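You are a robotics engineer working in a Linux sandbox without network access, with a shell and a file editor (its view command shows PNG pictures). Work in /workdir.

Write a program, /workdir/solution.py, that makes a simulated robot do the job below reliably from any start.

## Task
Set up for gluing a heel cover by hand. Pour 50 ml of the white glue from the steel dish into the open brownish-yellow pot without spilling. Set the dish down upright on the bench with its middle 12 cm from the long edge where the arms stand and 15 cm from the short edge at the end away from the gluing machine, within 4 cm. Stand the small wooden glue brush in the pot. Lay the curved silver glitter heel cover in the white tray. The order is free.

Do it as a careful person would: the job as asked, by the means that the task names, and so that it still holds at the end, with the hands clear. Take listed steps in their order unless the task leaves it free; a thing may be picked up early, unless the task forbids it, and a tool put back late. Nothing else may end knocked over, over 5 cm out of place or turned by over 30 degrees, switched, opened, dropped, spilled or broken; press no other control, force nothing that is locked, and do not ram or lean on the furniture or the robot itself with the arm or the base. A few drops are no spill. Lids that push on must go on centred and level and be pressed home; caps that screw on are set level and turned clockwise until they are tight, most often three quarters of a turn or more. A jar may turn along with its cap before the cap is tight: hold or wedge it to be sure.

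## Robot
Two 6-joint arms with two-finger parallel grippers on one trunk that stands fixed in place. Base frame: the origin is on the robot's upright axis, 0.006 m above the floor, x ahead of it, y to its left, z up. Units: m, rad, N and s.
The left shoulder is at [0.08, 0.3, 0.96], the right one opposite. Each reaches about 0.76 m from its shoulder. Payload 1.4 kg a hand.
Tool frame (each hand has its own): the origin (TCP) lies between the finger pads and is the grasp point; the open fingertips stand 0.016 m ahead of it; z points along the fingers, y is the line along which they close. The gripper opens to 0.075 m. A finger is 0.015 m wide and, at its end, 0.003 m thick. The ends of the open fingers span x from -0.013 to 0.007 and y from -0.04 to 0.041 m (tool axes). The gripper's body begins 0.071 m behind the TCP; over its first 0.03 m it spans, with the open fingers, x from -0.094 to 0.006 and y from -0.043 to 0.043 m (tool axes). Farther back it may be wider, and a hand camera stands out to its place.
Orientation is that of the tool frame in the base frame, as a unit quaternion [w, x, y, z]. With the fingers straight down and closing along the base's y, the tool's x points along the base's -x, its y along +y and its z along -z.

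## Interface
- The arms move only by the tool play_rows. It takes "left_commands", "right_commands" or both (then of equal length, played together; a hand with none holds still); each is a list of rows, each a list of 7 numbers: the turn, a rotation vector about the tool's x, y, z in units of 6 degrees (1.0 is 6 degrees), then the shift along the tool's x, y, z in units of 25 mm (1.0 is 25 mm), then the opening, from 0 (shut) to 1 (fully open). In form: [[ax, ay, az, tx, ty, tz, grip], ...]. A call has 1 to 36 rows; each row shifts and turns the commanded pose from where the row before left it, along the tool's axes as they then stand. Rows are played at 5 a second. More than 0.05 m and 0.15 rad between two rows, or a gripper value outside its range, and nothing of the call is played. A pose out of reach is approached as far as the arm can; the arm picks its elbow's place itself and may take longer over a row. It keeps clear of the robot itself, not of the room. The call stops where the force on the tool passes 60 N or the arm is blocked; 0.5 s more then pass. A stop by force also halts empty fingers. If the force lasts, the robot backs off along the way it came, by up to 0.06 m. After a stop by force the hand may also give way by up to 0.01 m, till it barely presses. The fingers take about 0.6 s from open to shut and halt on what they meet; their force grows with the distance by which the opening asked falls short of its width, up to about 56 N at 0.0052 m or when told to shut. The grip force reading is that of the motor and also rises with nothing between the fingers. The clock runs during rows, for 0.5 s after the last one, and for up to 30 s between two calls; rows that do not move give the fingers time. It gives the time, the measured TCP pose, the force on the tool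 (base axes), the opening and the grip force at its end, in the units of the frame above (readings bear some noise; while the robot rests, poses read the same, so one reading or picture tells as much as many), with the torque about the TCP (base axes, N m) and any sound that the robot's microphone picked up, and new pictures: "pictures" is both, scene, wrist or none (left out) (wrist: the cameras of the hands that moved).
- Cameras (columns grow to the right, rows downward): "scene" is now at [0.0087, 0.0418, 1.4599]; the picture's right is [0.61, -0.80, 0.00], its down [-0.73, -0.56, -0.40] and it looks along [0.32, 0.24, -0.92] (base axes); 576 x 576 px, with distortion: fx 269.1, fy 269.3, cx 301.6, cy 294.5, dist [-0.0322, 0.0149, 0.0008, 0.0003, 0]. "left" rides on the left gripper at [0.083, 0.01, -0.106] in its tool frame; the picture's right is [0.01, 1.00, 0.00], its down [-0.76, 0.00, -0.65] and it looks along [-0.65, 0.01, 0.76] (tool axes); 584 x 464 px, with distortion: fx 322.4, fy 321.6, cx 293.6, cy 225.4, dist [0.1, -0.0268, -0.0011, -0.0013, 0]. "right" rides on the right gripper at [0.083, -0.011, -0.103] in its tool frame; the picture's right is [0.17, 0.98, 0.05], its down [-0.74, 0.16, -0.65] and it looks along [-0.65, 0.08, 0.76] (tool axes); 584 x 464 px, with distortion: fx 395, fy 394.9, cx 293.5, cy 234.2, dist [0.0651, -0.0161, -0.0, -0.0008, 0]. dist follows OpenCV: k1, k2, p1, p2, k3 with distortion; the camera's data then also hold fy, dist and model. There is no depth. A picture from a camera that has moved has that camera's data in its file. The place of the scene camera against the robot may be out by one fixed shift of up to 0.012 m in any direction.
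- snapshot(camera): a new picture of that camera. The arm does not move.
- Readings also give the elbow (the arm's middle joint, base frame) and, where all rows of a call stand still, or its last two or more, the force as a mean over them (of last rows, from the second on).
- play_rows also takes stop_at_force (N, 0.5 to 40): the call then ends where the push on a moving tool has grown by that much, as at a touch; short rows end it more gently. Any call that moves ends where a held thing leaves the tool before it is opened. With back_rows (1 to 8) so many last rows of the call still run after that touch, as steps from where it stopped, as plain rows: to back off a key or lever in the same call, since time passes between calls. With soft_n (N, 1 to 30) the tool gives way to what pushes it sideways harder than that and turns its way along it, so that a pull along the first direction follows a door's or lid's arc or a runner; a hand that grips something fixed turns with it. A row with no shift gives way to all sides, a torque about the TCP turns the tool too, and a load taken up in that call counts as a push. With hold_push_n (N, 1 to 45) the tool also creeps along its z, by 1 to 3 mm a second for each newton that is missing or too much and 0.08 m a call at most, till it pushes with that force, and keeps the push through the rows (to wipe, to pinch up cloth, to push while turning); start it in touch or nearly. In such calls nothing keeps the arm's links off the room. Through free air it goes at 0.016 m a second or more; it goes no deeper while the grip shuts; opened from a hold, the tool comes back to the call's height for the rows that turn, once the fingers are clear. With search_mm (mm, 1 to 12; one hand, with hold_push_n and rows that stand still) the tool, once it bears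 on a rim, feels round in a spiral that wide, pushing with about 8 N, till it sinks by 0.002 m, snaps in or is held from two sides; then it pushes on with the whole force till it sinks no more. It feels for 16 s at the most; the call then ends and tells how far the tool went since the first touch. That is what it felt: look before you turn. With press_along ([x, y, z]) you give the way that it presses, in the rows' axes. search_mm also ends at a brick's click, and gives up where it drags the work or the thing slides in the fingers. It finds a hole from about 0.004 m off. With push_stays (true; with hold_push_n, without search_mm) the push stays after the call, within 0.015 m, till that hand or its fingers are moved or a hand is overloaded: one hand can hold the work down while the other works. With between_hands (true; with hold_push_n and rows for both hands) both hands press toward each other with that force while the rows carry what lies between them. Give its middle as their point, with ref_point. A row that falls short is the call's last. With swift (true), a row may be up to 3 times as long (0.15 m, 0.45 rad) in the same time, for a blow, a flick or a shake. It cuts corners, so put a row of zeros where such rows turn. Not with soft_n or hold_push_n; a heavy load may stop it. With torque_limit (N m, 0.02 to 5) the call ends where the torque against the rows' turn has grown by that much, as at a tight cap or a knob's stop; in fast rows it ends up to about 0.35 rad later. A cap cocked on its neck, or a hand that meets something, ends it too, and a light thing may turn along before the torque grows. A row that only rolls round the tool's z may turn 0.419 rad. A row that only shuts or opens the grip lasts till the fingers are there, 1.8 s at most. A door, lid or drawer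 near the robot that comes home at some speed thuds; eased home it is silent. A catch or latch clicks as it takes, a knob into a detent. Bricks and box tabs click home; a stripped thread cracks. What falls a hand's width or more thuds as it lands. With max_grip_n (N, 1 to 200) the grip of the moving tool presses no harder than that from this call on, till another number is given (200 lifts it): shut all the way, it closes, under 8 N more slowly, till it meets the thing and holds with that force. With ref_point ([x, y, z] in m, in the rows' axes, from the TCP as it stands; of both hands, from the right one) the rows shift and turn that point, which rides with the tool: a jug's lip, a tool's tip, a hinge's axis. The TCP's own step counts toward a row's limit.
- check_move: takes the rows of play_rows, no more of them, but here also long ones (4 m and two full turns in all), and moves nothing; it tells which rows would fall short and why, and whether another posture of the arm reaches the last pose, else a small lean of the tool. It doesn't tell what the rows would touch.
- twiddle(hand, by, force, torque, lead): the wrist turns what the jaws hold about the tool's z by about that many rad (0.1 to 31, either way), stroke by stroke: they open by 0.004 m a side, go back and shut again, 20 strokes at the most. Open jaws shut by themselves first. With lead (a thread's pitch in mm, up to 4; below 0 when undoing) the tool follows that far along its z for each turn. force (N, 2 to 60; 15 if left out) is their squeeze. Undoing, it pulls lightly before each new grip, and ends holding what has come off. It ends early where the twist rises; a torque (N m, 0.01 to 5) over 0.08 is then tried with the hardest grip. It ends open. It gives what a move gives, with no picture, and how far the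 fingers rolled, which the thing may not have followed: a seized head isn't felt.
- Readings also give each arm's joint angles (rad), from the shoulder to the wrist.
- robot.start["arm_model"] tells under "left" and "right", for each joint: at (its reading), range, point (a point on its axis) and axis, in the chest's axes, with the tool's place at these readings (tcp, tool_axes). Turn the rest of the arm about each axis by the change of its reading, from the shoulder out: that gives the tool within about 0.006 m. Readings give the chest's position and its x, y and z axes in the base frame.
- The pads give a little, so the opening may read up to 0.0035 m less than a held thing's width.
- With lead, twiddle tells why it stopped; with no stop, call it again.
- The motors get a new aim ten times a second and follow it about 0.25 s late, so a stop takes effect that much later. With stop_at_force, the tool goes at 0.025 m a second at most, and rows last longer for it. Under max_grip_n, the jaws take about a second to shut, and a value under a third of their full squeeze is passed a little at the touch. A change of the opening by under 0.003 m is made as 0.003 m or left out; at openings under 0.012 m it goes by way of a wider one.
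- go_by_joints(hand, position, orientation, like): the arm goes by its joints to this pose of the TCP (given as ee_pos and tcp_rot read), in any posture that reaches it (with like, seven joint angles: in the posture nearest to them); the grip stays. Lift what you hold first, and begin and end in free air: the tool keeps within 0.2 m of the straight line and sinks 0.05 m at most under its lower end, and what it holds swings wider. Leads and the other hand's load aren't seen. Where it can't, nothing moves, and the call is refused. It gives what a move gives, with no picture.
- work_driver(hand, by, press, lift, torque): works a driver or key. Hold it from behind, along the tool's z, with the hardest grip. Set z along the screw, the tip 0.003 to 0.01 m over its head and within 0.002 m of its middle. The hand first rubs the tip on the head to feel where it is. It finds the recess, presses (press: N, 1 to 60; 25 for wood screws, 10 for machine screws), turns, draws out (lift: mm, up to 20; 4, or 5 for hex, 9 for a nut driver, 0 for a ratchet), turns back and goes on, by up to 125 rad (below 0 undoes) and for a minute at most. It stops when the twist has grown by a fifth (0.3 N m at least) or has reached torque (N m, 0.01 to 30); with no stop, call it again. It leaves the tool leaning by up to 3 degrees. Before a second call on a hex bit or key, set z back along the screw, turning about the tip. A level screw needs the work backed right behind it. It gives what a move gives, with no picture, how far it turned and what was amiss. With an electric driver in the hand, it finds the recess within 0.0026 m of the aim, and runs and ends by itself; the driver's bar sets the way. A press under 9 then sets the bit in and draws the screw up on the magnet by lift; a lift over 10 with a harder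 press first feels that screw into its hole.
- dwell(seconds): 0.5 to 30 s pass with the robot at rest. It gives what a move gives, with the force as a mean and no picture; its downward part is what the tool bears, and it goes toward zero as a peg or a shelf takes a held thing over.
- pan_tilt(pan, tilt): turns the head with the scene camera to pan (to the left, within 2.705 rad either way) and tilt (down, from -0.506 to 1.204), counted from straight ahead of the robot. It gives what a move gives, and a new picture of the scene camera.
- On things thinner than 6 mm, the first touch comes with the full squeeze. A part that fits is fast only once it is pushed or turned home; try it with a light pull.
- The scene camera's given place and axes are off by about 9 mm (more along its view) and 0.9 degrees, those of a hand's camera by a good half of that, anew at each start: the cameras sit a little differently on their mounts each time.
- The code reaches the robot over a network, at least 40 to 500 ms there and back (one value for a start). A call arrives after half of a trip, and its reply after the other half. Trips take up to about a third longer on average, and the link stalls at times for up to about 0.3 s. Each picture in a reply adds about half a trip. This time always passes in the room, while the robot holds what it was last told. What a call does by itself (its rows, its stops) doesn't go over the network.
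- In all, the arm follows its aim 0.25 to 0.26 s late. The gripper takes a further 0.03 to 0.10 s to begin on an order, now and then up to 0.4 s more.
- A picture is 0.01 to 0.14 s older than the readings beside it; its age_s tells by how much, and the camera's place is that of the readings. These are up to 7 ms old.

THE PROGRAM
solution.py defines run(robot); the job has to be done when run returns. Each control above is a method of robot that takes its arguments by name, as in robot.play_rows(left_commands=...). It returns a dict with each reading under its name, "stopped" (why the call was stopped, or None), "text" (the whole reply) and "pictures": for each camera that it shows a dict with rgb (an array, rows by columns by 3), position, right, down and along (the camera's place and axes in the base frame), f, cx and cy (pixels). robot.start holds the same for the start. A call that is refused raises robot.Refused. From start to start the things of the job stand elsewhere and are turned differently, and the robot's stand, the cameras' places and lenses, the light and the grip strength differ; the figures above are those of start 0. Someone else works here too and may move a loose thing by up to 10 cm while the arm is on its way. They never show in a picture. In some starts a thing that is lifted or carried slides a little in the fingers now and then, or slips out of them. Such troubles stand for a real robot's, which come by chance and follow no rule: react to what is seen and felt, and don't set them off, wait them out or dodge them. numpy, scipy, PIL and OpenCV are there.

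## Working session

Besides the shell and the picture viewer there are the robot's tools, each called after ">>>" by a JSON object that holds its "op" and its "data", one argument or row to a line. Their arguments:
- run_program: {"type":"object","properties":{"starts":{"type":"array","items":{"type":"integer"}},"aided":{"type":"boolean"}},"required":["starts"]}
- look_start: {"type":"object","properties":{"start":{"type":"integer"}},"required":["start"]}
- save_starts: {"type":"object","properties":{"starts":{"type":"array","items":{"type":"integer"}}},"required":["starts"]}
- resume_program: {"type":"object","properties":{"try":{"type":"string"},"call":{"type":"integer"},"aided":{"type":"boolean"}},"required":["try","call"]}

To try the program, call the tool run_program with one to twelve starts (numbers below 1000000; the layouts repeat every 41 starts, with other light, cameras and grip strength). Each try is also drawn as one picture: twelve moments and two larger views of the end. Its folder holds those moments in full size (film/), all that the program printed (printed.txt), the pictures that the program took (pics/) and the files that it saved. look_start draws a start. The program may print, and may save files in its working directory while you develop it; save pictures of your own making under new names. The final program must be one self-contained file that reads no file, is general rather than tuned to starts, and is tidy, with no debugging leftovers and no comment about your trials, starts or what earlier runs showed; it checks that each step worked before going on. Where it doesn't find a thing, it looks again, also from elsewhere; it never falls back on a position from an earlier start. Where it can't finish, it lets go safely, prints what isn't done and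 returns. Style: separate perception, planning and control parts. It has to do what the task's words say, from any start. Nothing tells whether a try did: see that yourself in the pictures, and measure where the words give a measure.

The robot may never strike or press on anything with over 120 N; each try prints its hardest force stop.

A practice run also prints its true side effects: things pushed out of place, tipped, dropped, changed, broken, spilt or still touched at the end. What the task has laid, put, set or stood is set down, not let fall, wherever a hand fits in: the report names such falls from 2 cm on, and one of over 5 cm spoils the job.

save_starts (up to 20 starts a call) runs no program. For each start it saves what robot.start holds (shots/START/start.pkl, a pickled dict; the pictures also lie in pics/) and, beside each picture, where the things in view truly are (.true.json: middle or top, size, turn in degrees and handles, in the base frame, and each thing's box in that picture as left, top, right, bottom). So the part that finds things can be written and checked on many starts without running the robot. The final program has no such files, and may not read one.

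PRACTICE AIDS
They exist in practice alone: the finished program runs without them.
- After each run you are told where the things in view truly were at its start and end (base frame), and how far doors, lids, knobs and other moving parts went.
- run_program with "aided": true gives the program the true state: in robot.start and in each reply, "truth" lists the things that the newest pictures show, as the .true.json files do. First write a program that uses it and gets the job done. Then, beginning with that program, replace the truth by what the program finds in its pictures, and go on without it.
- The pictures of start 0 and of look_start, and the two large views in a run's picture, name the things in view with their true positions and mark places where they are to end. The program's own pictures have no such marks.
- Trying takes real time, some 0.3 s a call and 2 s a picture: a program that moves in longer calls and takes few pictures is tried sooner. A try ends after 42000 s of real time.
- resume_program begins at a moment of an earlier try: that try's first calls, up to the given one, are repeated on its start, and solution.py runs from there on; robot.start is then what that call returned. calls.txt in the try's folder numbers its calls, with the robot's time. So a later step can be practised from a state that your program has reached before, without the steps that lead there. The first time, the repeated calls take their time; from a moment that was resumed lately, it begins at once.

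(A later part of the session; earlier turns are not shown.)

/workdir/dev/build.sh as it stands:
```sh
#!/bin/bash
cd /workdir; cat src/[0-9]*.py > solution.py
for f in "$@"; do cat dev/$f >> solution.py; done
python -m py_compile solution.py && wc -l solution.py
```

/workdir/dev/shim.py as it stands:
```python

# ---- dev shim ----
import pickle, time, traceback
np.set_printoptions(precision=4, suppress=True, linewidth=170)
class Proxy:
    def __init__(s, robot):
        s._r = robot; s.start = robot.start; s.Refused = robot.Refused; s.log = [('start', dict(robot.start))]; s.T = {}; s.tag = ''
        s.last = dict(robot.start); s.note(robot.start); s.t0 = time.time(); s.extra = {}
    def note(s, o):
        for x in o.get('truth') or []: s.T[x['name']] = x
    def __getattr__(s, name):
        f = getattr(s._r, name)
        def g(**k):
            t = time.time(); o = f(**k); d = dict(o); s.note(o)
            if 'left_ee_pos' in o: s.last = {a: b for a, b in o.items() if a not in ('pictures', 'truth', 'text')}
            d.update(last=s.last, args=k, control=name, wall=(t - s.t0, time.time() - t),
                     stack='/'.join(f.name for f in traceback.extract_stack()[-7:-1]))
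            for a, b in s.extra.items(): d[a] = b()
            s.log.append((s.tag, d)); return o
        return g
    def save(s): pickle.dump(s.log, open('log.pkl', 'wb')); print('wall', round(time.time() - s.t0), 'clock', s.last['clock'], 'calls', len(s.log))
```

>>> {"op": "run_program", "data": {
  "starts": [40,101,137,205,290,334,419,508,640,750,857,972]
}}

```text
start 40: the program ran to its end; ended at 350 s after 181 calls; force stops 0; side effects: none; picture: runs/026_start40/film.png
truly, at the start (base frame, m): steel glue dish middle [0.612, -0.179, 0.794], turned 11.0 degrees; yellow glue pot middle [0.562, 0.017, 0.817], turned 44.0 degrees; bench back strip top [0.284, 0.164, 0.773], turned 135.0 degrees; glue brush middle [0.459, -0.067, 0.778], turned 7.0 degrees; long glitter heel cover middle [0.393, 0.041, 0.774], its own corners [[0.427, 0.064, 0.774], [0.4, 0.116, 0.774], [0.342, -0.015, 0.774], [0.398, 0.0, 0.774]], 100% lying open; white work tray middle [0.266, 0.147, 0.789], turned -56.0 degrees; rubber stamp middle [0.411, 0.261, 0.815], turned 136.0 degrees; large shoe heel middle [0.497, 0.315, 0.786], turned 45.0 degrees; glued block of batch cards middle [0.33, 0.376, 0.778], turned 137.0 degrees; batch card middle [0.329, 0.383, 0.782], turned 144.0 degrees; small shoe heel middle [0.513, 0.183, 0.783], turned -25.0 degrees; tally sheet middle [0.418, 0.49, 0.787], its own corners [[0.531, 0.501, 0.787], [0.445, 0.601, 0.787], [0.305, 0.48, 0.787], [0.391, 0.38, 0.786]], 100% lying open; tally book middle [0.431, 0.501, 0.781], turned 131.0 degrees; large shoe heel middle [0.552, 0.126, 0.781], turned 138.0 degrees; medium shoe heel middle [0.635, 0.252, 0.785], turned -93.0 degrees; medium shoe heel middle [0.623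, 0.167, 0.785], turned -48.0 degrees
truly, at the end (base frame, m): steel glue dish middle [0.683, -0.248, 0.794], turned 61.0 degrees; yellow glue pot middle [0.563, 0.017, 0.817], turned 44.0 degrees; bench back strip top [0.284, 0.164, 0.773], turned 135.0 degrees; glue brush middle [0.562, 0.011, 0.827], turned 66.0 degrees; long glitter heel cover middle [0.267, 0.15, 0.782], its own corners [[0.267, 0.184, 0.778], [0.21, 0.172, 0.778], [0.281, 0.09, 0.78], [0.301, 0.144, 0.778]], 100% lying open; white work tray middle [0.266, 0.147, 0.789], turned -56.0 degrees; batch card middle [0.329, 0.383, 0.782], turned 144.0 degrees; glued block of batch cards middle [0.33, 0.376, 0.778], turned 137.0 degrees; tally sheet middle [0.418, 0.49, 0.787], its own corners [[0.531, 0.501, 0.787], [0.445, 0.601, 0.787], [0.305, 0.48, 0.787], [0.391, 0.38, 0.786]], 100% lying open; tally book middle [0.431, 0.501, 0.781], turned 131.0 degrees; rubber stamp middle [0.411, 0.261, 0.815], turned 136.0 degrees; yellow pull ring middle [0.336, 0.55, 0.776], turned 143.0 degrees; large shoe heel middle [0.497, 0.315, 0.786], turned 45.0 degrees; glue pot lid middle [0.335, 0.621, 0.778], turned 135.0 degrees; large shoe heel middle [0.612, 0.478, 0.8], turned 111.0 degrees; medium shoe heel middle [0.565, 0.56, 0.785], turned 40.0 degrees
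Done: laying the heel cover in the tray.
Done: pouring 50 ml of glue into the pot.
Done: setting the dish down by the bench's corner.
Done: standing the brush in the pot.

start 101: the program ran to its end; ended at 351 s after 186 calls; force stops 0; side effects: none; picture: runs/026_start101/film.png
truly, at the start (base frame, m): steel glue dish middle [0.661, -0.311, 0.754], turned 121.0 degrees; yellow glue pot middle [0.55, -0.134, 0.776], turned 46.0 degrees; bench back strip top [0.348, 0.014, 0.734], turned 130.0 degrees; glue brush middle [0.522, -0.272, 0.739], turned 68.0 degrees; long glitter heel cover middle [0.442, -0.112, 0.735], its own corners [[0.476, -0.093, 0.735], [0.455, -0.041, 0.735], [0.389, -0.161, 0.735], [0.444, -0.151, 0.735]], 100% lying open; white work tray middle [0.336, 0.035, 0.749], turned 162.0 degrees; wooden mallet middle [0.357, 0.499, 0.787], turned -169.0 degrees; batch card middle [0.41, 0.219, 0.743], turned 139.0 degrees; glued block of batch cards middle [0.41, 0.212, 0.739], turned 132.0 degrees; yellow pull ring middle [0.43, 0.377, 0.737], turned 138.0 degrees; tangle of rubber bands middle [0.31, 0.5, 0.753], turned 145.0 degrees; tally sheet middle [0.503, 0.313, 0.748], its own corners [[0.611, 0.314, 0.747], [0.538, 0.416, 0.747], [0.395, 0.312, 0.747], [0.468, 0.211, 0.747]], 100% lying open; glue pot lid middle [0.435, 0.445, 0.739], turned 130.0 degrees; tally book middle [0.516, 0.322, 0.741], turned 126.0 degrees; rubber stamp middle [0.468, 0.124, 0.774], turned 125.0 degrees; tangle of rubber bands middle [0.344, 0.548, 0.753], turned 145.0 degrees
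truly, at the end (base frame, m): steel glue dish middle [0.7, -0.401, 0.754], turned 129.0 degrees; yellow glue pot middle [0.55, -0.134, 0.776], turned 46.0 degrees; bench back strip top [0.348, 0.014, 0.734], turned 130.0 degrees; glue brush middle [0.552, -0.133, 0.794], turned -127.0 degrees; long glitter heel cover middle [0.344, 0.043, 0.744], its own corners [[0.325, 0.067, 0.739], [0.288, 0.025, 0.739], [0.392, 0.009, 0.741], [0.369, 0.06, 0.739]], 97% lying open; white work tray middle [0.336, 0.035, 0.749], turned 162.0 degrees; large shoe heel middle [0.6, -0.044, 0.742], turned 133.0 degrees; small shoe heel middle [0.577, 0.006, 0.743], turned -25.0 degrees; medium shoe heel middle [0.651, -0.079, 0.741], turned 152.0 degrees; wooden mallet middle [0.357, 0.499, 0.787], turned -169.0 degrees; small shoe heel middle [0.661, -0.187, 0.742], turned -24.0 degrees; medium shoe heel middle [0.669, -0.032, 0.745], turned -31.0 degrees; rubber stamp middle [0.468, 0.124, 0.774], turned 125.0 degrees; tangle of rubber bands middle [0.31, 0.5, 0.753], turned 145.0 degrees; small shoe heel middle [0.714, -0.102, 0.743], turned -80.0 degrees; glue pot lid middle [0.435, 0.445, 0.739], turned 130.0 degrees
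Done: laying the heel cover in the tray.
Not done: pouring 50 ml of glue into the pot: a move is out of the right arm's reach.
Done: setting the dish down by the bench's corner.
Done: standing the brush in the pot.

start 137: the program ran to its end; ended at 504 s after 286 calls; force stops 0; side effects: none; picture: runs/026_start137/film.png
truly, at the start (base frame, m): steel glue dish middle [0.65, -0.163, 0.771], turned -126.0 degrees; yellow glue pot middle [0.534, -0.054, 0.793], turned 53.0 degrees; bench back strip top [0.264, 0.099, 0.751], turned 142.0 degrees; glue brush middle [0.551, -0.23, 0.756], turned 178.0 degrees; long glitter heel cover middle [0.385, -0.008, 0.752], its own corners [[0.414, 0.019, 0.751], [0.383, 0.066, 0.751], [0.341, -0.067, 0.752], [0.394, -0.046, 0.751]], 100% lying open; white work tray middle [0.237, 0.119, 0.766], turned 66.0 degrees; rubber stamp middle [0.385, 0.248, 0.791], turned 161.0 degrees; large shoe heel middle [0.481, 0.294, 0.763], turned 80.0 degrees; batch card middle [0.283, 0.316, 0.76], turned 151.0 degrees; glued block of batch cards middle [0.284, 0.31, 0.756], turned 144.0 degrees; tally sheet middle [0.357, 0.43, 0.764], its own corners [[0.464, 0.454, 0.764], [0.37, 0.54, 0.764], [0.249, 0.407, 0.764], [0.343, 0.321, 0.764]], 100% lying open; tally book middle [0.368, 0.442, 0.758], turned 138.0 degrees; small shoe heel middle [0.471, 0.149, 0.76], turned -13.0 degrees; large shoe heel middle [0.546, 0.44, 0.777], turned 118.0 degrees; medium shoe heel middle [0.579, 0.21, 0.762], turned -90.0 degrees; medium shoe heel middle [0.617, 0.35, 0.762], turned -65.0 degrees
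truly, at the end (base frame, m): steel glue dish middle [0.703, -0.257, 0.771], turned -128.0 degrees; yellow glue pot middle [0.535, -0.053, 0.793], turned 54.0 degrees; bench back strip top [0.264, 0.099, 0.751], turned 142.0 degrees; glue brush middle [0.526, -0.038, 0.809], turned -45.0 degrees; long glitter heel cover middle [0.24, 0.125, 0.758], its own corners [[0.27, 0.14, 0.755], [0.246, 0.192, 0.755], [0.194, 0.078, 0.756], [0.249, 0.092, 0.756]], 100% lying open; white work tray middle [0.237, 0.119, 0.766], turned 66.0 degrees; tally sheet middle [0.357, 0.43, 0.764], its own corners [[0.464, 0.454, 0.764], [0.37, 0.54, 0.764], [0.249, 0.407, 0.764], [0.343, 0.321, 0.764]], 100% lying open; tally book middle [0.368, 0.442, 0.758], turned 138.0 degrees; batch card middle [0.283, 0.316, 0.76], turned 151.0 degrees; glued block of batch cards middle [0.284, 0.31, 0.756], turned 144.0 degrees; yellow pull ring middle [0.27, 0.478, 0.753], turned 150.0 degrees; rubber stamp middle [0.385, 0.248, 0.791], turned 161.0 degrees; glue pot lid middle [0.261, 0.547, 0.755], turned 142.0 degrees; large shoe heel middle [0.481, 0.294, 0.763], turned 80.0 degrees; large shoe heel middle [0.546, 0.44, 0.777], turned 118.0 degrees; medium shoe heel middle [0.507, 0.501, 0.762], turned 62.0 degrees
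Done: laying the heel cover in the tray.
Done: pouring 50 ml of glue into the pot.
Done: setting the dish down by the bench's corner.
Done: standing the brush in the pot.

start 205: the program ran to its end; ended at 269 s after 175 calls; force stops 0; side effects: none; picture: runs/026_start205/film.png
truly, at the start (base frame, m): steel glue dish middle [0.611, -0.233, 0.782], turned -121.0 degrees; yellow glue pot middle [0.542, -0.084, 0.804], turned -79.0 degrees; bench back strip top [0.28, 0.101, 0.761], turned 140.0 degrees; glue brush middle [0.472, -0.185, 0.766], turned -56.0 degrees; long glitter heel cover middle [0.4, -0.012, 0.761], its own corners [[0.431, 0.014, 0.761], [0.4, 0.064, 0.761], [0.353, -0.071, 0.761], [0.408, -0.052, 0.761]], 100% lying open; white work tray middle [0.301, 0.126, 0.776], turned -163.0 degrees; rubber stamp middle [0.42, 0.22, 0.802], turned 125.0 degrees; batch card middle [0.306, 0.322, 0.769], turned 149.0 degrees; glued block of batch cards middle [0.307, 0.316, 0.766], turned 142.0 degrees; large shoe heel middle [0.498, 0.293, 0.774], turned 98.0 degrees; tally sheet middle [0.385, 0.437, 0.774], its own corners [[0.496, 0.457, 0.774], [0.402, 0.548, 0.774], [0.274, 0.416, 0.774], [0.368, 0.325, 0.773]], 100% lying open; tally book middle [0.396, 0.448, 0.768], turned 136.0 degrees; small shoe heel middle [0.496, 0.138, 0.77], turned -24.0 degrees; medium shoe heel middle [0.573, 0.193, 0.772], turned -131.0 degrees; medium shoe heel middle [0.617, 0.338, 0.772], turned -98.0 degrees; large shoe heel middle [0.578, 0.441, 0.787], turned 116.0 degrees
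truly, at the end (base frame, m): steel glue dish middle [0.712, -0.274, 0.782], turned -120.0 degrees; yellow glue pot middle [0.594, -0.11, 0.804], turned -79.0 degrees; bench back strip top [0.28, 0.101, 0.761], turned 140.0 degrees; glue brush middle [0.609, -0.119, 0.82], turned 145.0 degrees; long glitter heel cover middle [0.295, 0.118, 0.768], its own corners [[0.267, 0.13, 0.766], [0.239, 0.079, 0.765], [0.363, 0.115, 0.765], [0.313, 0.145, 0.765]], 100% lying open; white work tray middle [0.301, 0.126, 0.776], turned -163.0 degrees; tally sheet middle [0.385, 0.437, 0.774], its own corners [[0.496, 0.457, 0.774], [0.402, 0.548, 0.774], [0.274, 0.416, 0.774], [0.368, 0.325, 0.773]], 100% lying open; tally book middle [0.396, 0.448, 0.768], turned 136.0 degrees; batch card middle [0.306, 0.322, 0.769], turned 149.0 degrees; glued block of batch cards middle [0.307, 0.316, 0.766], turned 142.0 degrees; yellow pull ring middle [0.298, 0.489, 0.763], turned 148.0 degrees; glue pot lid middle [0.291, 0.559, 0.765], turned 140.0 degrees; rubber stamp middle [0.42, 0.22, 0.802], turned 125.0 degrees; large shoe heel middle [0.498, 0.293, 0.774], turned 98.0 degrees; medium shoe heel middle [0.541, 0.504, 0.772], turned 60.0 degrees; large shoe heel middle [0.578, 0.441, 0.787], turned 116.0 degrees
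Done: laying the heel cover in the tray.
Done: pouring 50 ml of glue into the pot.
Done: setting the dish down by the bench's corner.
Done: standing the brush in the pot.

start 290: the program ran to its end; ended at 313 s after 206 calls; force stops 0; side effects: none; picture: runs/026_start290/film.png
truly, at the start (base frame, m): steel glue dish middle [0.712, -0.189, 0.778], turned -103.0 degrees; yellow glue pot middle [0.613, -0.088, 0.8], turned 50.0 degrees; bench back strip top [0.35, 0.069, 0.757], turned 141.0 degrees; glue brush middle [0.525, -0.189, 0.762], turned 103.0 degrees; long glitter heel cover middle [0.472, -0.041, 0.758], its own corners [[0.503, -0.014, 0.757], [0.471, 0.035, 0.757], [0.427, -0.101, 0.758], [0.481, -0.08, 0.757]], 100% lying open; white work tray middle [0.309, 0.058, 0.772], turned -47.0 degrees; batch card middle [0.372, 0.291, 0.766], turned 150.0 degrees; glued block of batch cards middle [0.373, 0.284, 0.762], turned 143.0 degrees; tally sheet middle [0.448, 0.406, 0.77], its own corners [[0.558, 0.429, 0.77], [0.462, 0.518, 0.77], [0.338, 0.384, 0.77], [0.433, 0.295, 0.77]], 100% lying open; tally book middle [0.459, 0.418, 0.764], turned 137.0 degrees; rubber stamp middle [0.497, 0.177, 0.798], turned 111.0 degrees; yellow pull ring middle [0.36, 0.457, 0.76], turned 149.0 degrees; large shoe heel middle [0.559, 0.235, 0.77], turned 14.0 degrees; glue pot lid middle [0.352, 0.527, 0.762], turned 141.0 degrees; medium shoe heel middle [0.603, 0.477, 0.768], turned 61.0 degrees; small shoe heel middle [0.601, 0.121, 0.767], turned 1.0 degrees
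truly, at the end (base frame, m): steel glue dish middle [0.774, -0.275, 0.778], turned -84.0 degrees; yellow glue pot middle [0.614, -0.088, 0.8], turned 50.0 degrees; bench back strip top [0.35, 0.069, 0.757], turned 141.0 degrees; glue brush middle [0.621, -0.08, 0.82], turned -10.0 degrees; long glitter heel cover middle [0.319, 0.063, 0.766], its own corners [[0.318, 0.093, 0.763], [0.261, 0.088, 0.762], [0.342, 0.004, 0.762], [0.351, 0.062, 0.762]], 97% lying open; white work tray middle [0.309, 0.058, 0.772], turned -47.0 degrees; yellow pull ring middle [0.36, 0.457, 0.76], turned 149.0 degrees; tally sheet middle [0.448, 0.406, 0.77], its own corners [[0.558, 0.429, 0.77], [0.462, 0.518, 0.77], [0.338, 0.384, 0.77], [0.433, 0.295, 0.77]], 100% lying open; batch card middle [0.372, 0.291, 0.766], turned 150.0 degrees; glued block of batch cards middle [0.373, 0.284, 0.762], turned 143.0 degrees; tally book middle [0.459, 0.418, 0.764], turned 137.0 degrees; glue pot lid middle [0.352, 0.527, 0.762], turned 141.0 degrees; wooden mallet middle [0.261, 0.567, 0.812], turned -158.0 degrees; tangle of rubber bands middle [0.213, 0.558, 0.777], turned 156.0 degrees; tangle of rubber bands middle [0.238, 0.614, 0.777], turned 156.0 degrees; bundle of maroon heel covers middle [0.354, 0.635, 0.76], turned 146.0 degrees
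Done: laying the heel cover in the tray.
Done: pouring 50 ml of glue into the pot.
Done: setting the dish down by the bench's corner.
Done: standing the brush in the pot.

start 334: the program ran to its end; ended at 313 s after 162 calls; force stops 0; side effects: none; picture: runs/026_start334/film.png
truly, at the start (base frame, m): steel glue dish middle [0.576, -0.254, 0.774], turned -55.0 degrees; yellow glue pot middle [0.484, -0.145, 0.797], turned 115.0 degrees; bench back strip top [0.295, 0.016, 0.754], turned 130.0 degrees; glue brush middle [0.392, -0.262, 0.759], turned 94.0 degrees; long glitter heel cover middle [0.389, -0.114, 0.755], its own corners [[0.424, -0.094, 0.755], [0.403, -0.041, 0.754], [0.334, -0.163, 0.755], [0.391, -0.154, 0.754]], 100% lying open; white work tray middle [0.308, 0.082, 0.769], turned -54.0 degrees; tally sheet middle [0.454, 0.32, 0.767], its own corners [[0.565, 0.32, 0.767], [0.49, 0.424, 0.767], [0.344, 0.32, 0.767], [0.418, 0.216, 0.766]], 100% lying open; tally book middle [0.468, 0.329, 0.761], turned 126.0 degrees; batch card middle [0.358, 0.224, 0.763], turned 139.0 degrees; yellow pull ring middle [0.38, 0.385, 0.756], turned 138.0 degrees; glued block of batch cards middle [0.359, 0.218, 0.759], turned 132.0 degrees; glue pot lid middle [0.386, 0.454, 0.758], turned 130.0 degrees; rubber stamp middle [0.455, 0.091, 0.794], turned 108.0 degrees; large shoe heel middle [0.541, 0.142, 0.766], turned 52.0 degrees; medium shoe heel middle [0.617, 0.357, 0.765], turned 50.0 degrees; large shoe heel middle [0.642, 0.29, 0.78], turned 106.0 degrees
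truly, at the end (base frame, m): steel glue dish middle [0.641, -0.417, 0.774], turned -75.0 degrees; yellow glue pot middle [0.486, -0.145, 0.797], turned 115.0 degrees; bench back strip top [0.295, 0.016, 0.754], turned 130.0 degrees; glue brush middle [0.484, -0.139, 0.807], turned -93.0 degrees; long glitter heel cover middle [0.317, 0.088, 0.763], its own corners [[0.317, 0.118, 0.759], [0.261, 0.108, 0.758], [0.338, 0.032, 0.759], [0.349, 0.088, 0.758]], 95% lying open; white work tray middle [0.308, 0.082, 0.769], turned -54.0 degrees; wooden mallet middle [0.307, 0.511, 0.808], turned -169.0 degrees; glue pot lid middle [0.386, 0.454, 0.758], turned 130.0 degrees; yellow pull ring middle [0.38, 0.385, 0.756], turned 138.0 degrees; tangle of rubber bands middle [0.259, 0.512, 0.773], turned 144.0 degrees; tangle of rubber bands middle [0.294, 0.561, 0.773], turned 144.0 degrees; tally sheet middle [0.454, 0.32, 0.767], its own corners [[0.565, 0.32, 0.767], [0.49, 0.424, 0.767], [0.344, 0.32, 0.767], [0.418, 0.216, 0.766]], 100% lying open; bundle of maroon heel covers middle [0.409, 0.558, 0.757], turned 134.0 degrees; tally book middle [0.468, 0.329, 0.761], turned 126.0 degrees; tangle of rubber bands middle [0.191, 0.561, 0.773], turned 144.0 degrees; power knob middle [0.496, 0.65, 0.852], turned to 0.0 degrees (shut 0.0, open 90.0)
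truly, parts that move: power knob turns from 0 (shut) to 90 (open) degrees: 0 at the start, 0 to 0 on the way, 0 at the end
Done: laying the heel cover in the tray.
Done: pouring 50 ml of glue into the pot.
Done: setting the dish down by the bench's corner.
Done: standing the brush in the pot.

start 419: the program ran to its end; ended at 324 s after 199 calls; force stops 0; side effects: none; picture: runs/026_start419/film.png
truly, at the start (base frame, m): steel glue dish middle [0.608, -0.19, 0.745], turned 173.0 degrees; yellow glue pot middle [0.537, -0.054, 0.767], turned -102.0 degrees; bench back strip top [0.278, 0.125, 0.726], turned 136.0 degrees; glue brush middle [0.419, -0.099, 0.73], turned 102.0 degrees; long glitter heel cover middle [0.384, 0.011, 0.726], its own corners [[0.415, 0.033, 0.726], [0.389, 0.082, 0.726], [0.336, -0.043, 0.726], [0.389, -0.028, 0.726]], 100% lying open; white work tray middle [0.243, 0.175, 0.74], turned 21.0 degrees; rubber stamp middle [0.414, 0.224, 0.765], turned 102.0 degrees; glued block of batch cards middle [0.317, 0.328, 0.73], turned 138.0 degrees; batch card middle [0.317, 0.334, 0.734], turned 145.0 degrees; small shoe heel middle [0.505, 0.167, 0.735], turned -4.0 degrees; large shoe heel middle [0.533, 0.095, 0.733], turned 139.0 degrees; large shoe heel middle [0.493, 0.255, 0.738], turned 52.0 degrees; medium shoe heel middle [0.587, 0.064, 0.736], turned 157.0 degrees; medium shoe heel middle [0.599, 0.114, 0.736], turned -25.0 degrees
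truly, at the end (base frame, m): steel glue dish middle [0.666, -0.256, 0.745], turned -164.0 degrees; yellow glue pot middle [0.537, -0.054, 0.767], turned -102.0 degrees; bench back strip top [0.278, 0.125, 0.726], turned 136.0 degrees; glue brush middle [0.54, -0.049, 0.785], turned -2.0 degrees; long glitter heel cover middle [0.245, 0.18, 0.733], its own corners [[0.276, 0.17, 0.73], [0.294, 0.222, 0.73], [0.181, 0.178, 0.73], [0.231, 0.153, 0.731]], 100% lying open; white work tray middle [0.243, 0.175, 0.74], turned 21.0 degrees; tally sheet middle [0.398, 0.437, 0.738], its own corners [[0.505, 0.45, 0.738], [0.422, 0.542, 0.738], [0.292, 0.425, 0.738], [0.375, 0.332, 0.738]], 100% lying open; batch card middle [0.317, 0.334, 0.734], turned 145.0 degrees; glued block of batch cards middle [0.317, 0.328, 0.73], turned 138.0 degrees; tally book middle [0.41, 0.448, 0.733], turned 132.0 degrees; yellow pull ring middle [0.319, 0.492, 0.728], turned 144.0 degrees; glue pot lid middle [0.317, 0.56, 0.73], turned 136.0 degrees; rubber stamp middle [0.414, 0.224, 0.765], turned 102.0 degrees; wooden mallet middle [0.234, 0.605, 0.778], turned -163.0 degrees; tangle of rubber bands middle [0.188, 0.602, 0.745], turned 151.0 degrees; large shoe heel middle [0.493, 0.255, 0.738], turned 52.0 degrees
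Done: laying the heel cover in the tray.
Done: pouring 50 ml of glue into the pot.
Done: setting the dish down by the bench's corner.
Done: standing the brush in the pot.

start 508: the program ran to its end; ended at 409 s after 240 calls; force stops 0; side effects: none; picture: runs/026_start508/film.png
truly, at the start (base frame, m): steel glue dish middle [0.654, -0.255, 0.78], turned 61.0 degrees; yellow glue pot middle [0.499, -0.097, 0.802], turned -145.0 degrees; bench back strip top [0.293, 0.069, 0.76], turned 135.0 degrees; glue brush middle [0.594, -0.182, 0.765], turned 46.0 degrees; long glitter heel cover middle [0.4, -0.051, 0.761], its own corners [[0.433, -0.028, 0.76], [0.406, 0.023, 0.76], [0.35, -0.105, 0.761], [0.405, -0.09, 0.76]], 100% lying open; white work tray middle [0.218, 0.124, 0.775], turned -46.0 degrees; batch card middle [0.336, 0.282, 0.769], turned 144.0 degrees; glued block of batch cards middle [0.337, 0.276, 0.765], turned 137.0 degrees; rubber stamp middle [0.432, 0.204, 0.8], turned 124.0 degrees; tally sheet middle [0.422, 0.387, 0.773], its own corners [[0.532, 0.398, 0.773], [0.448, 0.495, 0.773], [0.312, 0.376, 0.773], [0.396, 0.28, 0.773]], 100% lying open; tally book middle [0.434, 0.397, 0.767], turned 131.0 degrees; yellow pull ring middle [0.342, 0.445, 0.762], turned 143.0 degrees; large shoe heel middle [0.551, 0.235, 0.772], turned 9.0 degrees; large shoe heel middle [0.611, 0.376, 0.786], turned 112.0 degrees; glue pot lid middle [0.341, 0.514, 0.764], turned 135.0 degrees; small shoe heel middle [0.506, 0.101, 0.769], turned -1.0 degrees
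truly, at the end (base frame, m): steel glue dish middle [0.689, -0.333, 0.78], turned 75.0 degrees; yellow glue pot middle [0.512, -0.09, 0.802], turned -145.0 degrees; bench back strip top [0.293, 0.069, 0.76], turned 135.0 degrees; glue brush middle [0.52, -0.086, 0.821], turned 56.0 degrees; long glitter heel cover middle [0.229, 0.13, 0.77], its own corners [[0.228, 0.16, 0.765], [0.175, 0.139, 0.764], [0.246, 0.076, 0.767], [0.259, 0.132, 0.764]], 97% lying open; white work tray middle [0.218, 0.124, 0.775], turned -46.0 degrees; yellow pull ring middle [0.342, 0.445, 0.762], turned 143.0 degrees; tally sheet middle [0.422, 0.387, 0.773], its own corners [[0.532, 0.398, 0.773], [0.448, 0.495, 0.773], [0.312, 0.376, 0.773], [0.396, 0.28, 0.773]], 100% lying open; batch card middle [0.336, 0.282, 0.769], turned 144.0 degrees; tally book middle [0.434, 0.397, 0.767], turned 131.0 degrees; glued block of batch cards middle [0.337, 0.276, 0.765], turned 137.0 degrees; glue pot lid middle [0.341, 0.514, 0.764], turned 135.0 degrees; wooden mallet middle [0.256, 0.562, 0.813], turned -164.0 degrees; tangle of rubber bands middle [0.209, 0.559, 0.779], turned 150.0 degrees; rubber stamp middle [0.432, 0.204, 0.8], turned 124.0 degrees; bundle of maroon heel covers middle [0.354, 0.62, 0.763], turned 140.0 degrees
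Done: laying the heel cover in the tray.
Done: pouring 50 ml of glue into the pot.
Done: setting the dish down by the bench's corner.
Done: standing the brush in the pot.

start 640: the program ran to its end; ended at 367 s after 225 calls; force stops 0; side effects: none; picture: runs/026_start640/film.png
truly, at the start (base frame, m): steel glue dish middle [0.655, -0.166, 0.796], turned 123.0 degrees; yellow glue pot middle [0.55, -0.056, 0.818], turned -154.0 degrees; bench back strip top [0.301, 0.099, 0.775], turned 139.0 degrees; glue brush middle [0.474, -0.161, 0.78], turned -159.0 degrees; long glitter heel cover middle [0.418, -0.015, 0.776], its own corners [[0.45, 0.01, 0.775], [0.42, 0.06, 0.775], [0.371, -0.074, 0.776], [0.426, -0.055, 0.775]], 100% lying open; white work tray middle [0.311, 0.075, 0.79], turned 45.0 degrees; rubber stamp middle [0.438, 0.269, 0.816], turned 134.0 degrees; batch card middle [0.331, 0.32, 0.784], turned 148.0 degrees; glued block of batch cards middle [0.332, 0.313, 0.78], turned 141.0 degrees; tally sheet middle [0.411, 0.432, 0.788], its own corners [[0.523, 0.451, 0.788], [0.43, 0.544, 0.788], [0.3, 0.414, 0.788], [0.393, 0.322, 0.783]], 100% lying open; tally book middle [0.423, 0.444, 0.782], turned 135.0 degrees; large shoe heel middle [0.564, 0.259, 0.788], turned 37.0 degrees; yellow pull ring middle [0.326, 0.486, 0.777], turned 147.0 degrees; small shoe heel middle [0.521, 0.133, 0.785], turned -35.0 degrees; medium shoe heel middle [0.636, 0.332, 0.786], turned -37.0 degrees; large shoe heel middle [0.605, 0.433, 0.801], turned 115.0 degrees
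truly, at the end (base frame, m): steel glue dish middle [0.731, -0.293, 0.796], turned 109.0 degrees; yellow glue pot middle [0.55, -0.056, 0.818], turned -154.0 degrees; bench back strip top [0.301, 0.099, 0.775], turned 139.0 degrees; glue brush middle [0.558, -0.048, 0.838], turned 37.0 degrees; long glitter heel cover middle [0.314, 0.081, 0.783], its own corners [[0.285, 0.076, 0.78], [0.295, 0.019, 0.779], [0.37, 0.114, 0.78], [0.312, 0.112, 0.78]], 100% lying open; white work tray middle [0.311, 0.075, 0.79], turned 45.0 degrees; tally sheet middle [0.411, 0.432, 0.788], its own corners [[0.523, 0.451, 0.788], [0.43, 0.544, 0.788], [0.3, 0.414, 0.788], [0.393, 0.322, 0.783]], 100% lying open; yellow pull ring middle [0.326, 0.486, 0.777], turned 147.0 degrees; tally book middle [0.423, 0.444, 0.782], turned 135.0 degrees; batch card middle [0.331, 0.32, 0.784], turned 148.0 degrees; glued block of batch cards middle [0.332, 0.313, 0.78], turned 141.0 degrees; glue pot lid middle [0.32, 0.556, 0.779], turned 139.0 degrees; rubber stamp middle [0.438, 0.269, 0.816], turned 134.0 degrees; wooden mallet middle [0.231, 0.6, 0.829], turned -160.0 degrees; tangle of rubber bands middle [0.183, 0.593, 0.795], turned 154.0 degrees; bundle of maroon heel covers middle [0.326, 0.665, 0.778], turned 144.0 degrees
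Done: laying the heel cover in the tray.
Done: pouring 50 ml of glue into the pot.
Done: setting the dish down by the bench's corner.
Done: standing the brush in the pot.

start 750: the program ran to its end; ended at 276 s after 164 calls; force stops 0; side effects: none; picture: runs/026_start750/film.png
truly, at the start (base frame, m): steel glue dish middle [0.552, -0.228, 0.763], turned -102.0 degrees; yellow glue pot middle [0.494, -0.073, 0.785], turned -50.0 degrees; bench back strip top [0.259, 0.062, 0.743], turned 133.0 degrees; glue brush middle [0.413, -0.17, 0.748], turned -1.0 degrees; long glitter heel cover middle [0.36, -0.059, 0.744], its own corners [[0.393, -0.038, 0.744], [0.369, 0.013, 0.744], [0.309, -0.11, 0.744], [0.364, -0.098, 0.744]], 100% lying open; white work tray middle [0.251, -0.031, 0.758], turned -135.0 degrees; tally sheet middle [0.397, 0.37, 0.757], its own corners [[0.505, 0.377, 0.756], [0.426, 0.474, 0.756], [0.289, 0.363, 0.756], [0.368, 0.265, 0.756]], 100% lying open; tally book middle [0.409, 0.379, 0.75], turned 129.0 degrees; batch card middle [0.309, 0.27, 0.752], turned 142.0 degrees; rubber stamp middle [0.379, 0.182, 0.783], turned 140.0 degrees; glued block of batch cards middle [0.309, 0.264, 0.748], turned 135.0 degrees; large shoe heel middle [0.467, 0.204, 0.756], turned 32.0 degrees; yellow pull ring middle [0.32, 0.429, 0.746], turned 141.0 degrees; large shoe heel middle [0.582, 0.352, 0.769], turned 110.0 degrees; medium shoe heel middle [0.52, 0.463, 0.754], turned 21.0 degrees; glue pot lid middle [0.322, 0.497, 0.748], turned 133.0 degrees
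truly, at the end (base frame, m): steel glue dish middle [0.623, -0.341, 0.763], turned -45.0 degrees; yellow glue pot middle [0.495, -0.074, 0.785], turned -49.0 degrees; bench back strip top [0.259, 0.062, 0.743], turned 133.0 degrees; glue brush middle [0.513, -0.081, 0.801], turned 135.0 degrees; long glitter heel cover middle [0.248, -0.022, 0.753], its own corners [[0.218, -0.025, 0.752], [0.231, -0.079, 0.748], [0.3, 0.004, 0.748], [0.245, 0.006, 0.748]], 96% lying open; white work tray middle [0.251, -0.024, 0.758], turned -135.0 degrees; yellow pull ring middle [0.32, 0.429, 0.746], turned 141.0 degrees; tally sheet middle [0.397, 0.37, 0.757], its own corners [[0.505, 0.377, 0.756], [0.426, 0.474, 0.756], [0.289, 0.363, 0.756], [0.368, 0.265, 0.756]], 100% lying open; glue pot lid middle [0.322, 0.497, 0.748], turned 133.0 degrees; tally book middle [0.409, 0.379, 0.75], turned 129.0 degrees; batch card middle [0.309, 0.27, 0.752], turned 142.0 degrees; wooden mallet middle [0.24, 0.547, 0.796], turned -166.0 degrees; glued block of batch cards middle [0.309, 0.264, 0.748], turned 135.0 degrees; tangle of rubber bands middle [0.194, 0.546, 0.762], turned 148.0 degrees; bundle of maroon heel covers middle [0.338, 0.6, 0.746], turned 138.0 degrees; tangle of rubber bands middle [0.225, 0.596, 0.762], turned 148.0 degrees
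Done: laying the heel cover in the tray.
Done: pouring 50 ml of glue into the pot.
Done: setting the dish down by the bench's corner.
Done: standing the brush in the pot.

start 857: the program ran to its end; ended at 461 s after 241 calls; force stops 0; side effects: none; picture: runs/026_start857/film.png
truly, at the start (base frame, m): steel glue dish middle [0.754, -0.176, 0.788], turned -53.0 degrees; yellow glue pot middle [0.646, -0.047, 0.811], turned 65.0 degrees; bench back strip top [0.342, 0.103, 0.768], turned 142.0 degrees; glue brush middle [0.556, -0.186, 0.772], turned -60.0 degrees; long glitter heel cover middle [0.465, -0.005, 0.768], its own corners [[0.495, 0.022, 0.768], [0.463, 0.07, 0.768], [0.42, -0.067, 0.768], [0.475, -0.045, 0.768]], 100% lying open; white work tray middle [0.271, 0.127, 0.783], turned 52.0 degrees; batch card middle [0.36, 0.326, 0.776], turned 151.0 degrees; glued block of batch cards middle [0.362, 0.32, 0.773], turned 144.0 degrees; rubber stamp middle [0.482, 0.21, 0.809], turned 141.0 degrees; tally sheet middle [0.435, 0.443, 0.781], its own corners [[0.546, 0.467, 0.781], [0.449, 0.555, 0.781], [0.325, 0.419, 0.781], [0.422, 0.331, 0.781]], 100% lying open; tally book middle [0.447, 0.455, 0.775], turned 138.0 degrees; large shoe heel middle [0.562, 0.281, 0.78], turned 84.0 degrees; yellow pull ring middle [0.347, 0.492, 0.77], turned 150.0 degrees; small shoe heel middle [0.567, 0.155, 0.777], turned -18.0 degrees; medium shoe heel middle [0.659, 0.223, 0.779], turned -103.0 degrees; large shoe heel middle [0.629, 0.454, 0.794], turned 118.0 degrees
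truly, at the end (base frame, m): steel glue dish middle [0.77, -0.256, 0.788], turned -50.0 degrees; yellow glue pot middle [0.646, -0.047, 0.811], turned 65.0 degrees; bench back strip top [0.342, 0.103, 0.768], turned 142.0 degrees; glue brush middle [0.559, -0.186, 0.772], turned -60.0 degrees; long glitter heel cover middle [0.277, 0.137, 0.777], its own corners [[0.251, 0.123, 0.772], [0.278, 0.072, 0.776], [0.323, 0.182, 0.772], [0.266, 0.17, 0.772]], 100% lying open; white work tray middle [0.272, 0.129, 0.783], turned 52.0 degrees; batch card middle [0.36, 0.326, 0.776], turned 151.0 degrees; tally sheet middle [0.435, 0.443, 0.781], its own corners [[0.546, 0.467, 0.781], [0.449, 0.555, 0.781], [0.325, 0.419, 0.781], [0.422, 0.331, 0.781]], 100% lying open; yellow pull ring middle [0.347, 0.492, 0.77], turned 150.0 degrees; glued block of batch cards middle [0.362, 0.32, 0.773], turned 144.0 degrees; tally book middle [0.447, 0.455, 0.775], turned 138.0 degrees; glue pot lid middle [0.338, 0.563, 0.772], turned 142.0 degrees; wooden mallet middle [0.246, 0.602, 0.822], turned -157.0 degrees; tangle of rubber bands middle [0.198, 0.593, 0.788], turned 157.0 degrees; rubber stamp middle [0.482, 0.21, 0.809], turned 141.0 degrees; large shoe heel middle [0.562, 0.281, 0.78], turned 84.0 degrees
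Done: laying the heel cover in the tray.
Done: pouring 50 ml of glue into the pot.
Done: setting the dish down by the bench's corner.
Not done: standing the brush in the pot: no way to take the brush to the pot.

start 972: the program ran to its end; ended at 358 s after 199 calls; force stops 0; side effects: none; picture: runs/026_start972/film.png
truly, at the start (base frame, m): steel glue dish middle [0.605, -0.141, 0.754], turned 139.0 degrees; yellow glue pot middle [0.423, -0.092, 0.775], turned 0.0 degrees; bench back strip top [0.25, 0.107, 0.734], turned 139.0 degrees; glue brush middle [0.536, -0.217, 0.739], turned -76.0 degrees; long glitter heel cover middle [0.362, -0.003, 0.734], its own corners [[0.392, 0.021, 0.734], [0.364, 0.069, 0.734], [0.316, -0.059, 0.734], [0.369, -0.041, 0.734]], 100% lying open; white work tray middle [0.192, 0.103, 0.748], turned 139.0 degrees; rubber stamp middle [0.384, 0.253, 0.773], turned 140.0 degrees; batch card middle [0.28, 0.318, 0.742], turned 148.0 degrees; glued block of batch cards middle [0.281, 0.312, 0.739], turned 141.0 degrees; tally sheet middle [0.358, 0.425, 0.747], its own corners [[0.464, 0.442, 0.746], [0.376, 0.531, 0.746], [0.251, 0.408, 0.746], [0.339, 0.319, 0.746]], 100% lying open; tally book middle [0.369, 0.436, 0.741], turned 135.0 degrees; large shoe heel middle [0.458, 0.216, 0.746], turned 73.0 degrees; yellow pull ring middle [0.276, 0.477, 0.736], turned 147.0 degrees; small shoe heel middle [0.476, 0.133, 0.743], turned -16.0 degrees; glue pot lid middle [0.271, 0.544, 0.738], turned 139.0 degrees; large shoe heel middle [0.543, 0.425, 0.759], turned 115.0 degrees
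truly, at the end (base frame, m): steel glue dish middle [0.644, -0.25, 0.754], turned 148.0 degrees; yellow glue pot middle [0.431, -0.093, 0.775], turned 0.0 degrees; bench back strip top [0.25, 0.107, 0.734], turned 139.0 degrees; glue brush middle [0.435, -0.098, 0.785], turned 129.0 degrees; long glitter heel cover middle [0.202, 0.096, 0.743], its own corners [[0.202, 0.068, 0.738], [0.258, 0.072, 0.738], [0.176, 0.151, 0.738], [0.173, 0.096, 0.738]], 99% lying open; white work tray middle [0.192, 0.102, 0.748], turned 139.0 degrees; tally sheet middle [0.358, 0.425, 0.747], its own corners [[0.464, 0.442, 0.746], [0.376, 0.531, 0.746], [0.251, 0.408, 0.746], [0.339, 0.319, 0.746]], 100% lying open; tally book middle [0.369, 0.436, 0.741], turned 135.0 degrees; batch card middle [0.28, 0.318, 0.742], turned 148.0 degrees; yellow pull ring middle [0.276, 0.477, 0.736], turned 147.0 degrees; glued block of batch cards middle [0.281, 0.312, 0.739], turned 141.0 degrees; rubber stamp middle [0.384, 0.253, 0.773], turned 140.0 degrees; glue pot lid middle [0.271, 0.544, 0.738], turned 139.0 degrees; medium shoe heel middle [0.508, 0.486, 0.745], turned 59.0 degrees; large shoe heel middle [0.543, 0.425, 0.759], turned 115.0 degrees; wooden mallet middle [0.186, 0.586, 0.786], turned -160.0 degrees
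Done: laying the heel cover in the tray.
Done: pouring 50 ml of glue into the pot.
Done: setting the dish down by the bench's corner.
Done: standing the brush in the pot.
```

```bash
cd /workdir/dev && ./build.sh shim.py trace.py
```

```text
2415 solution.py
```

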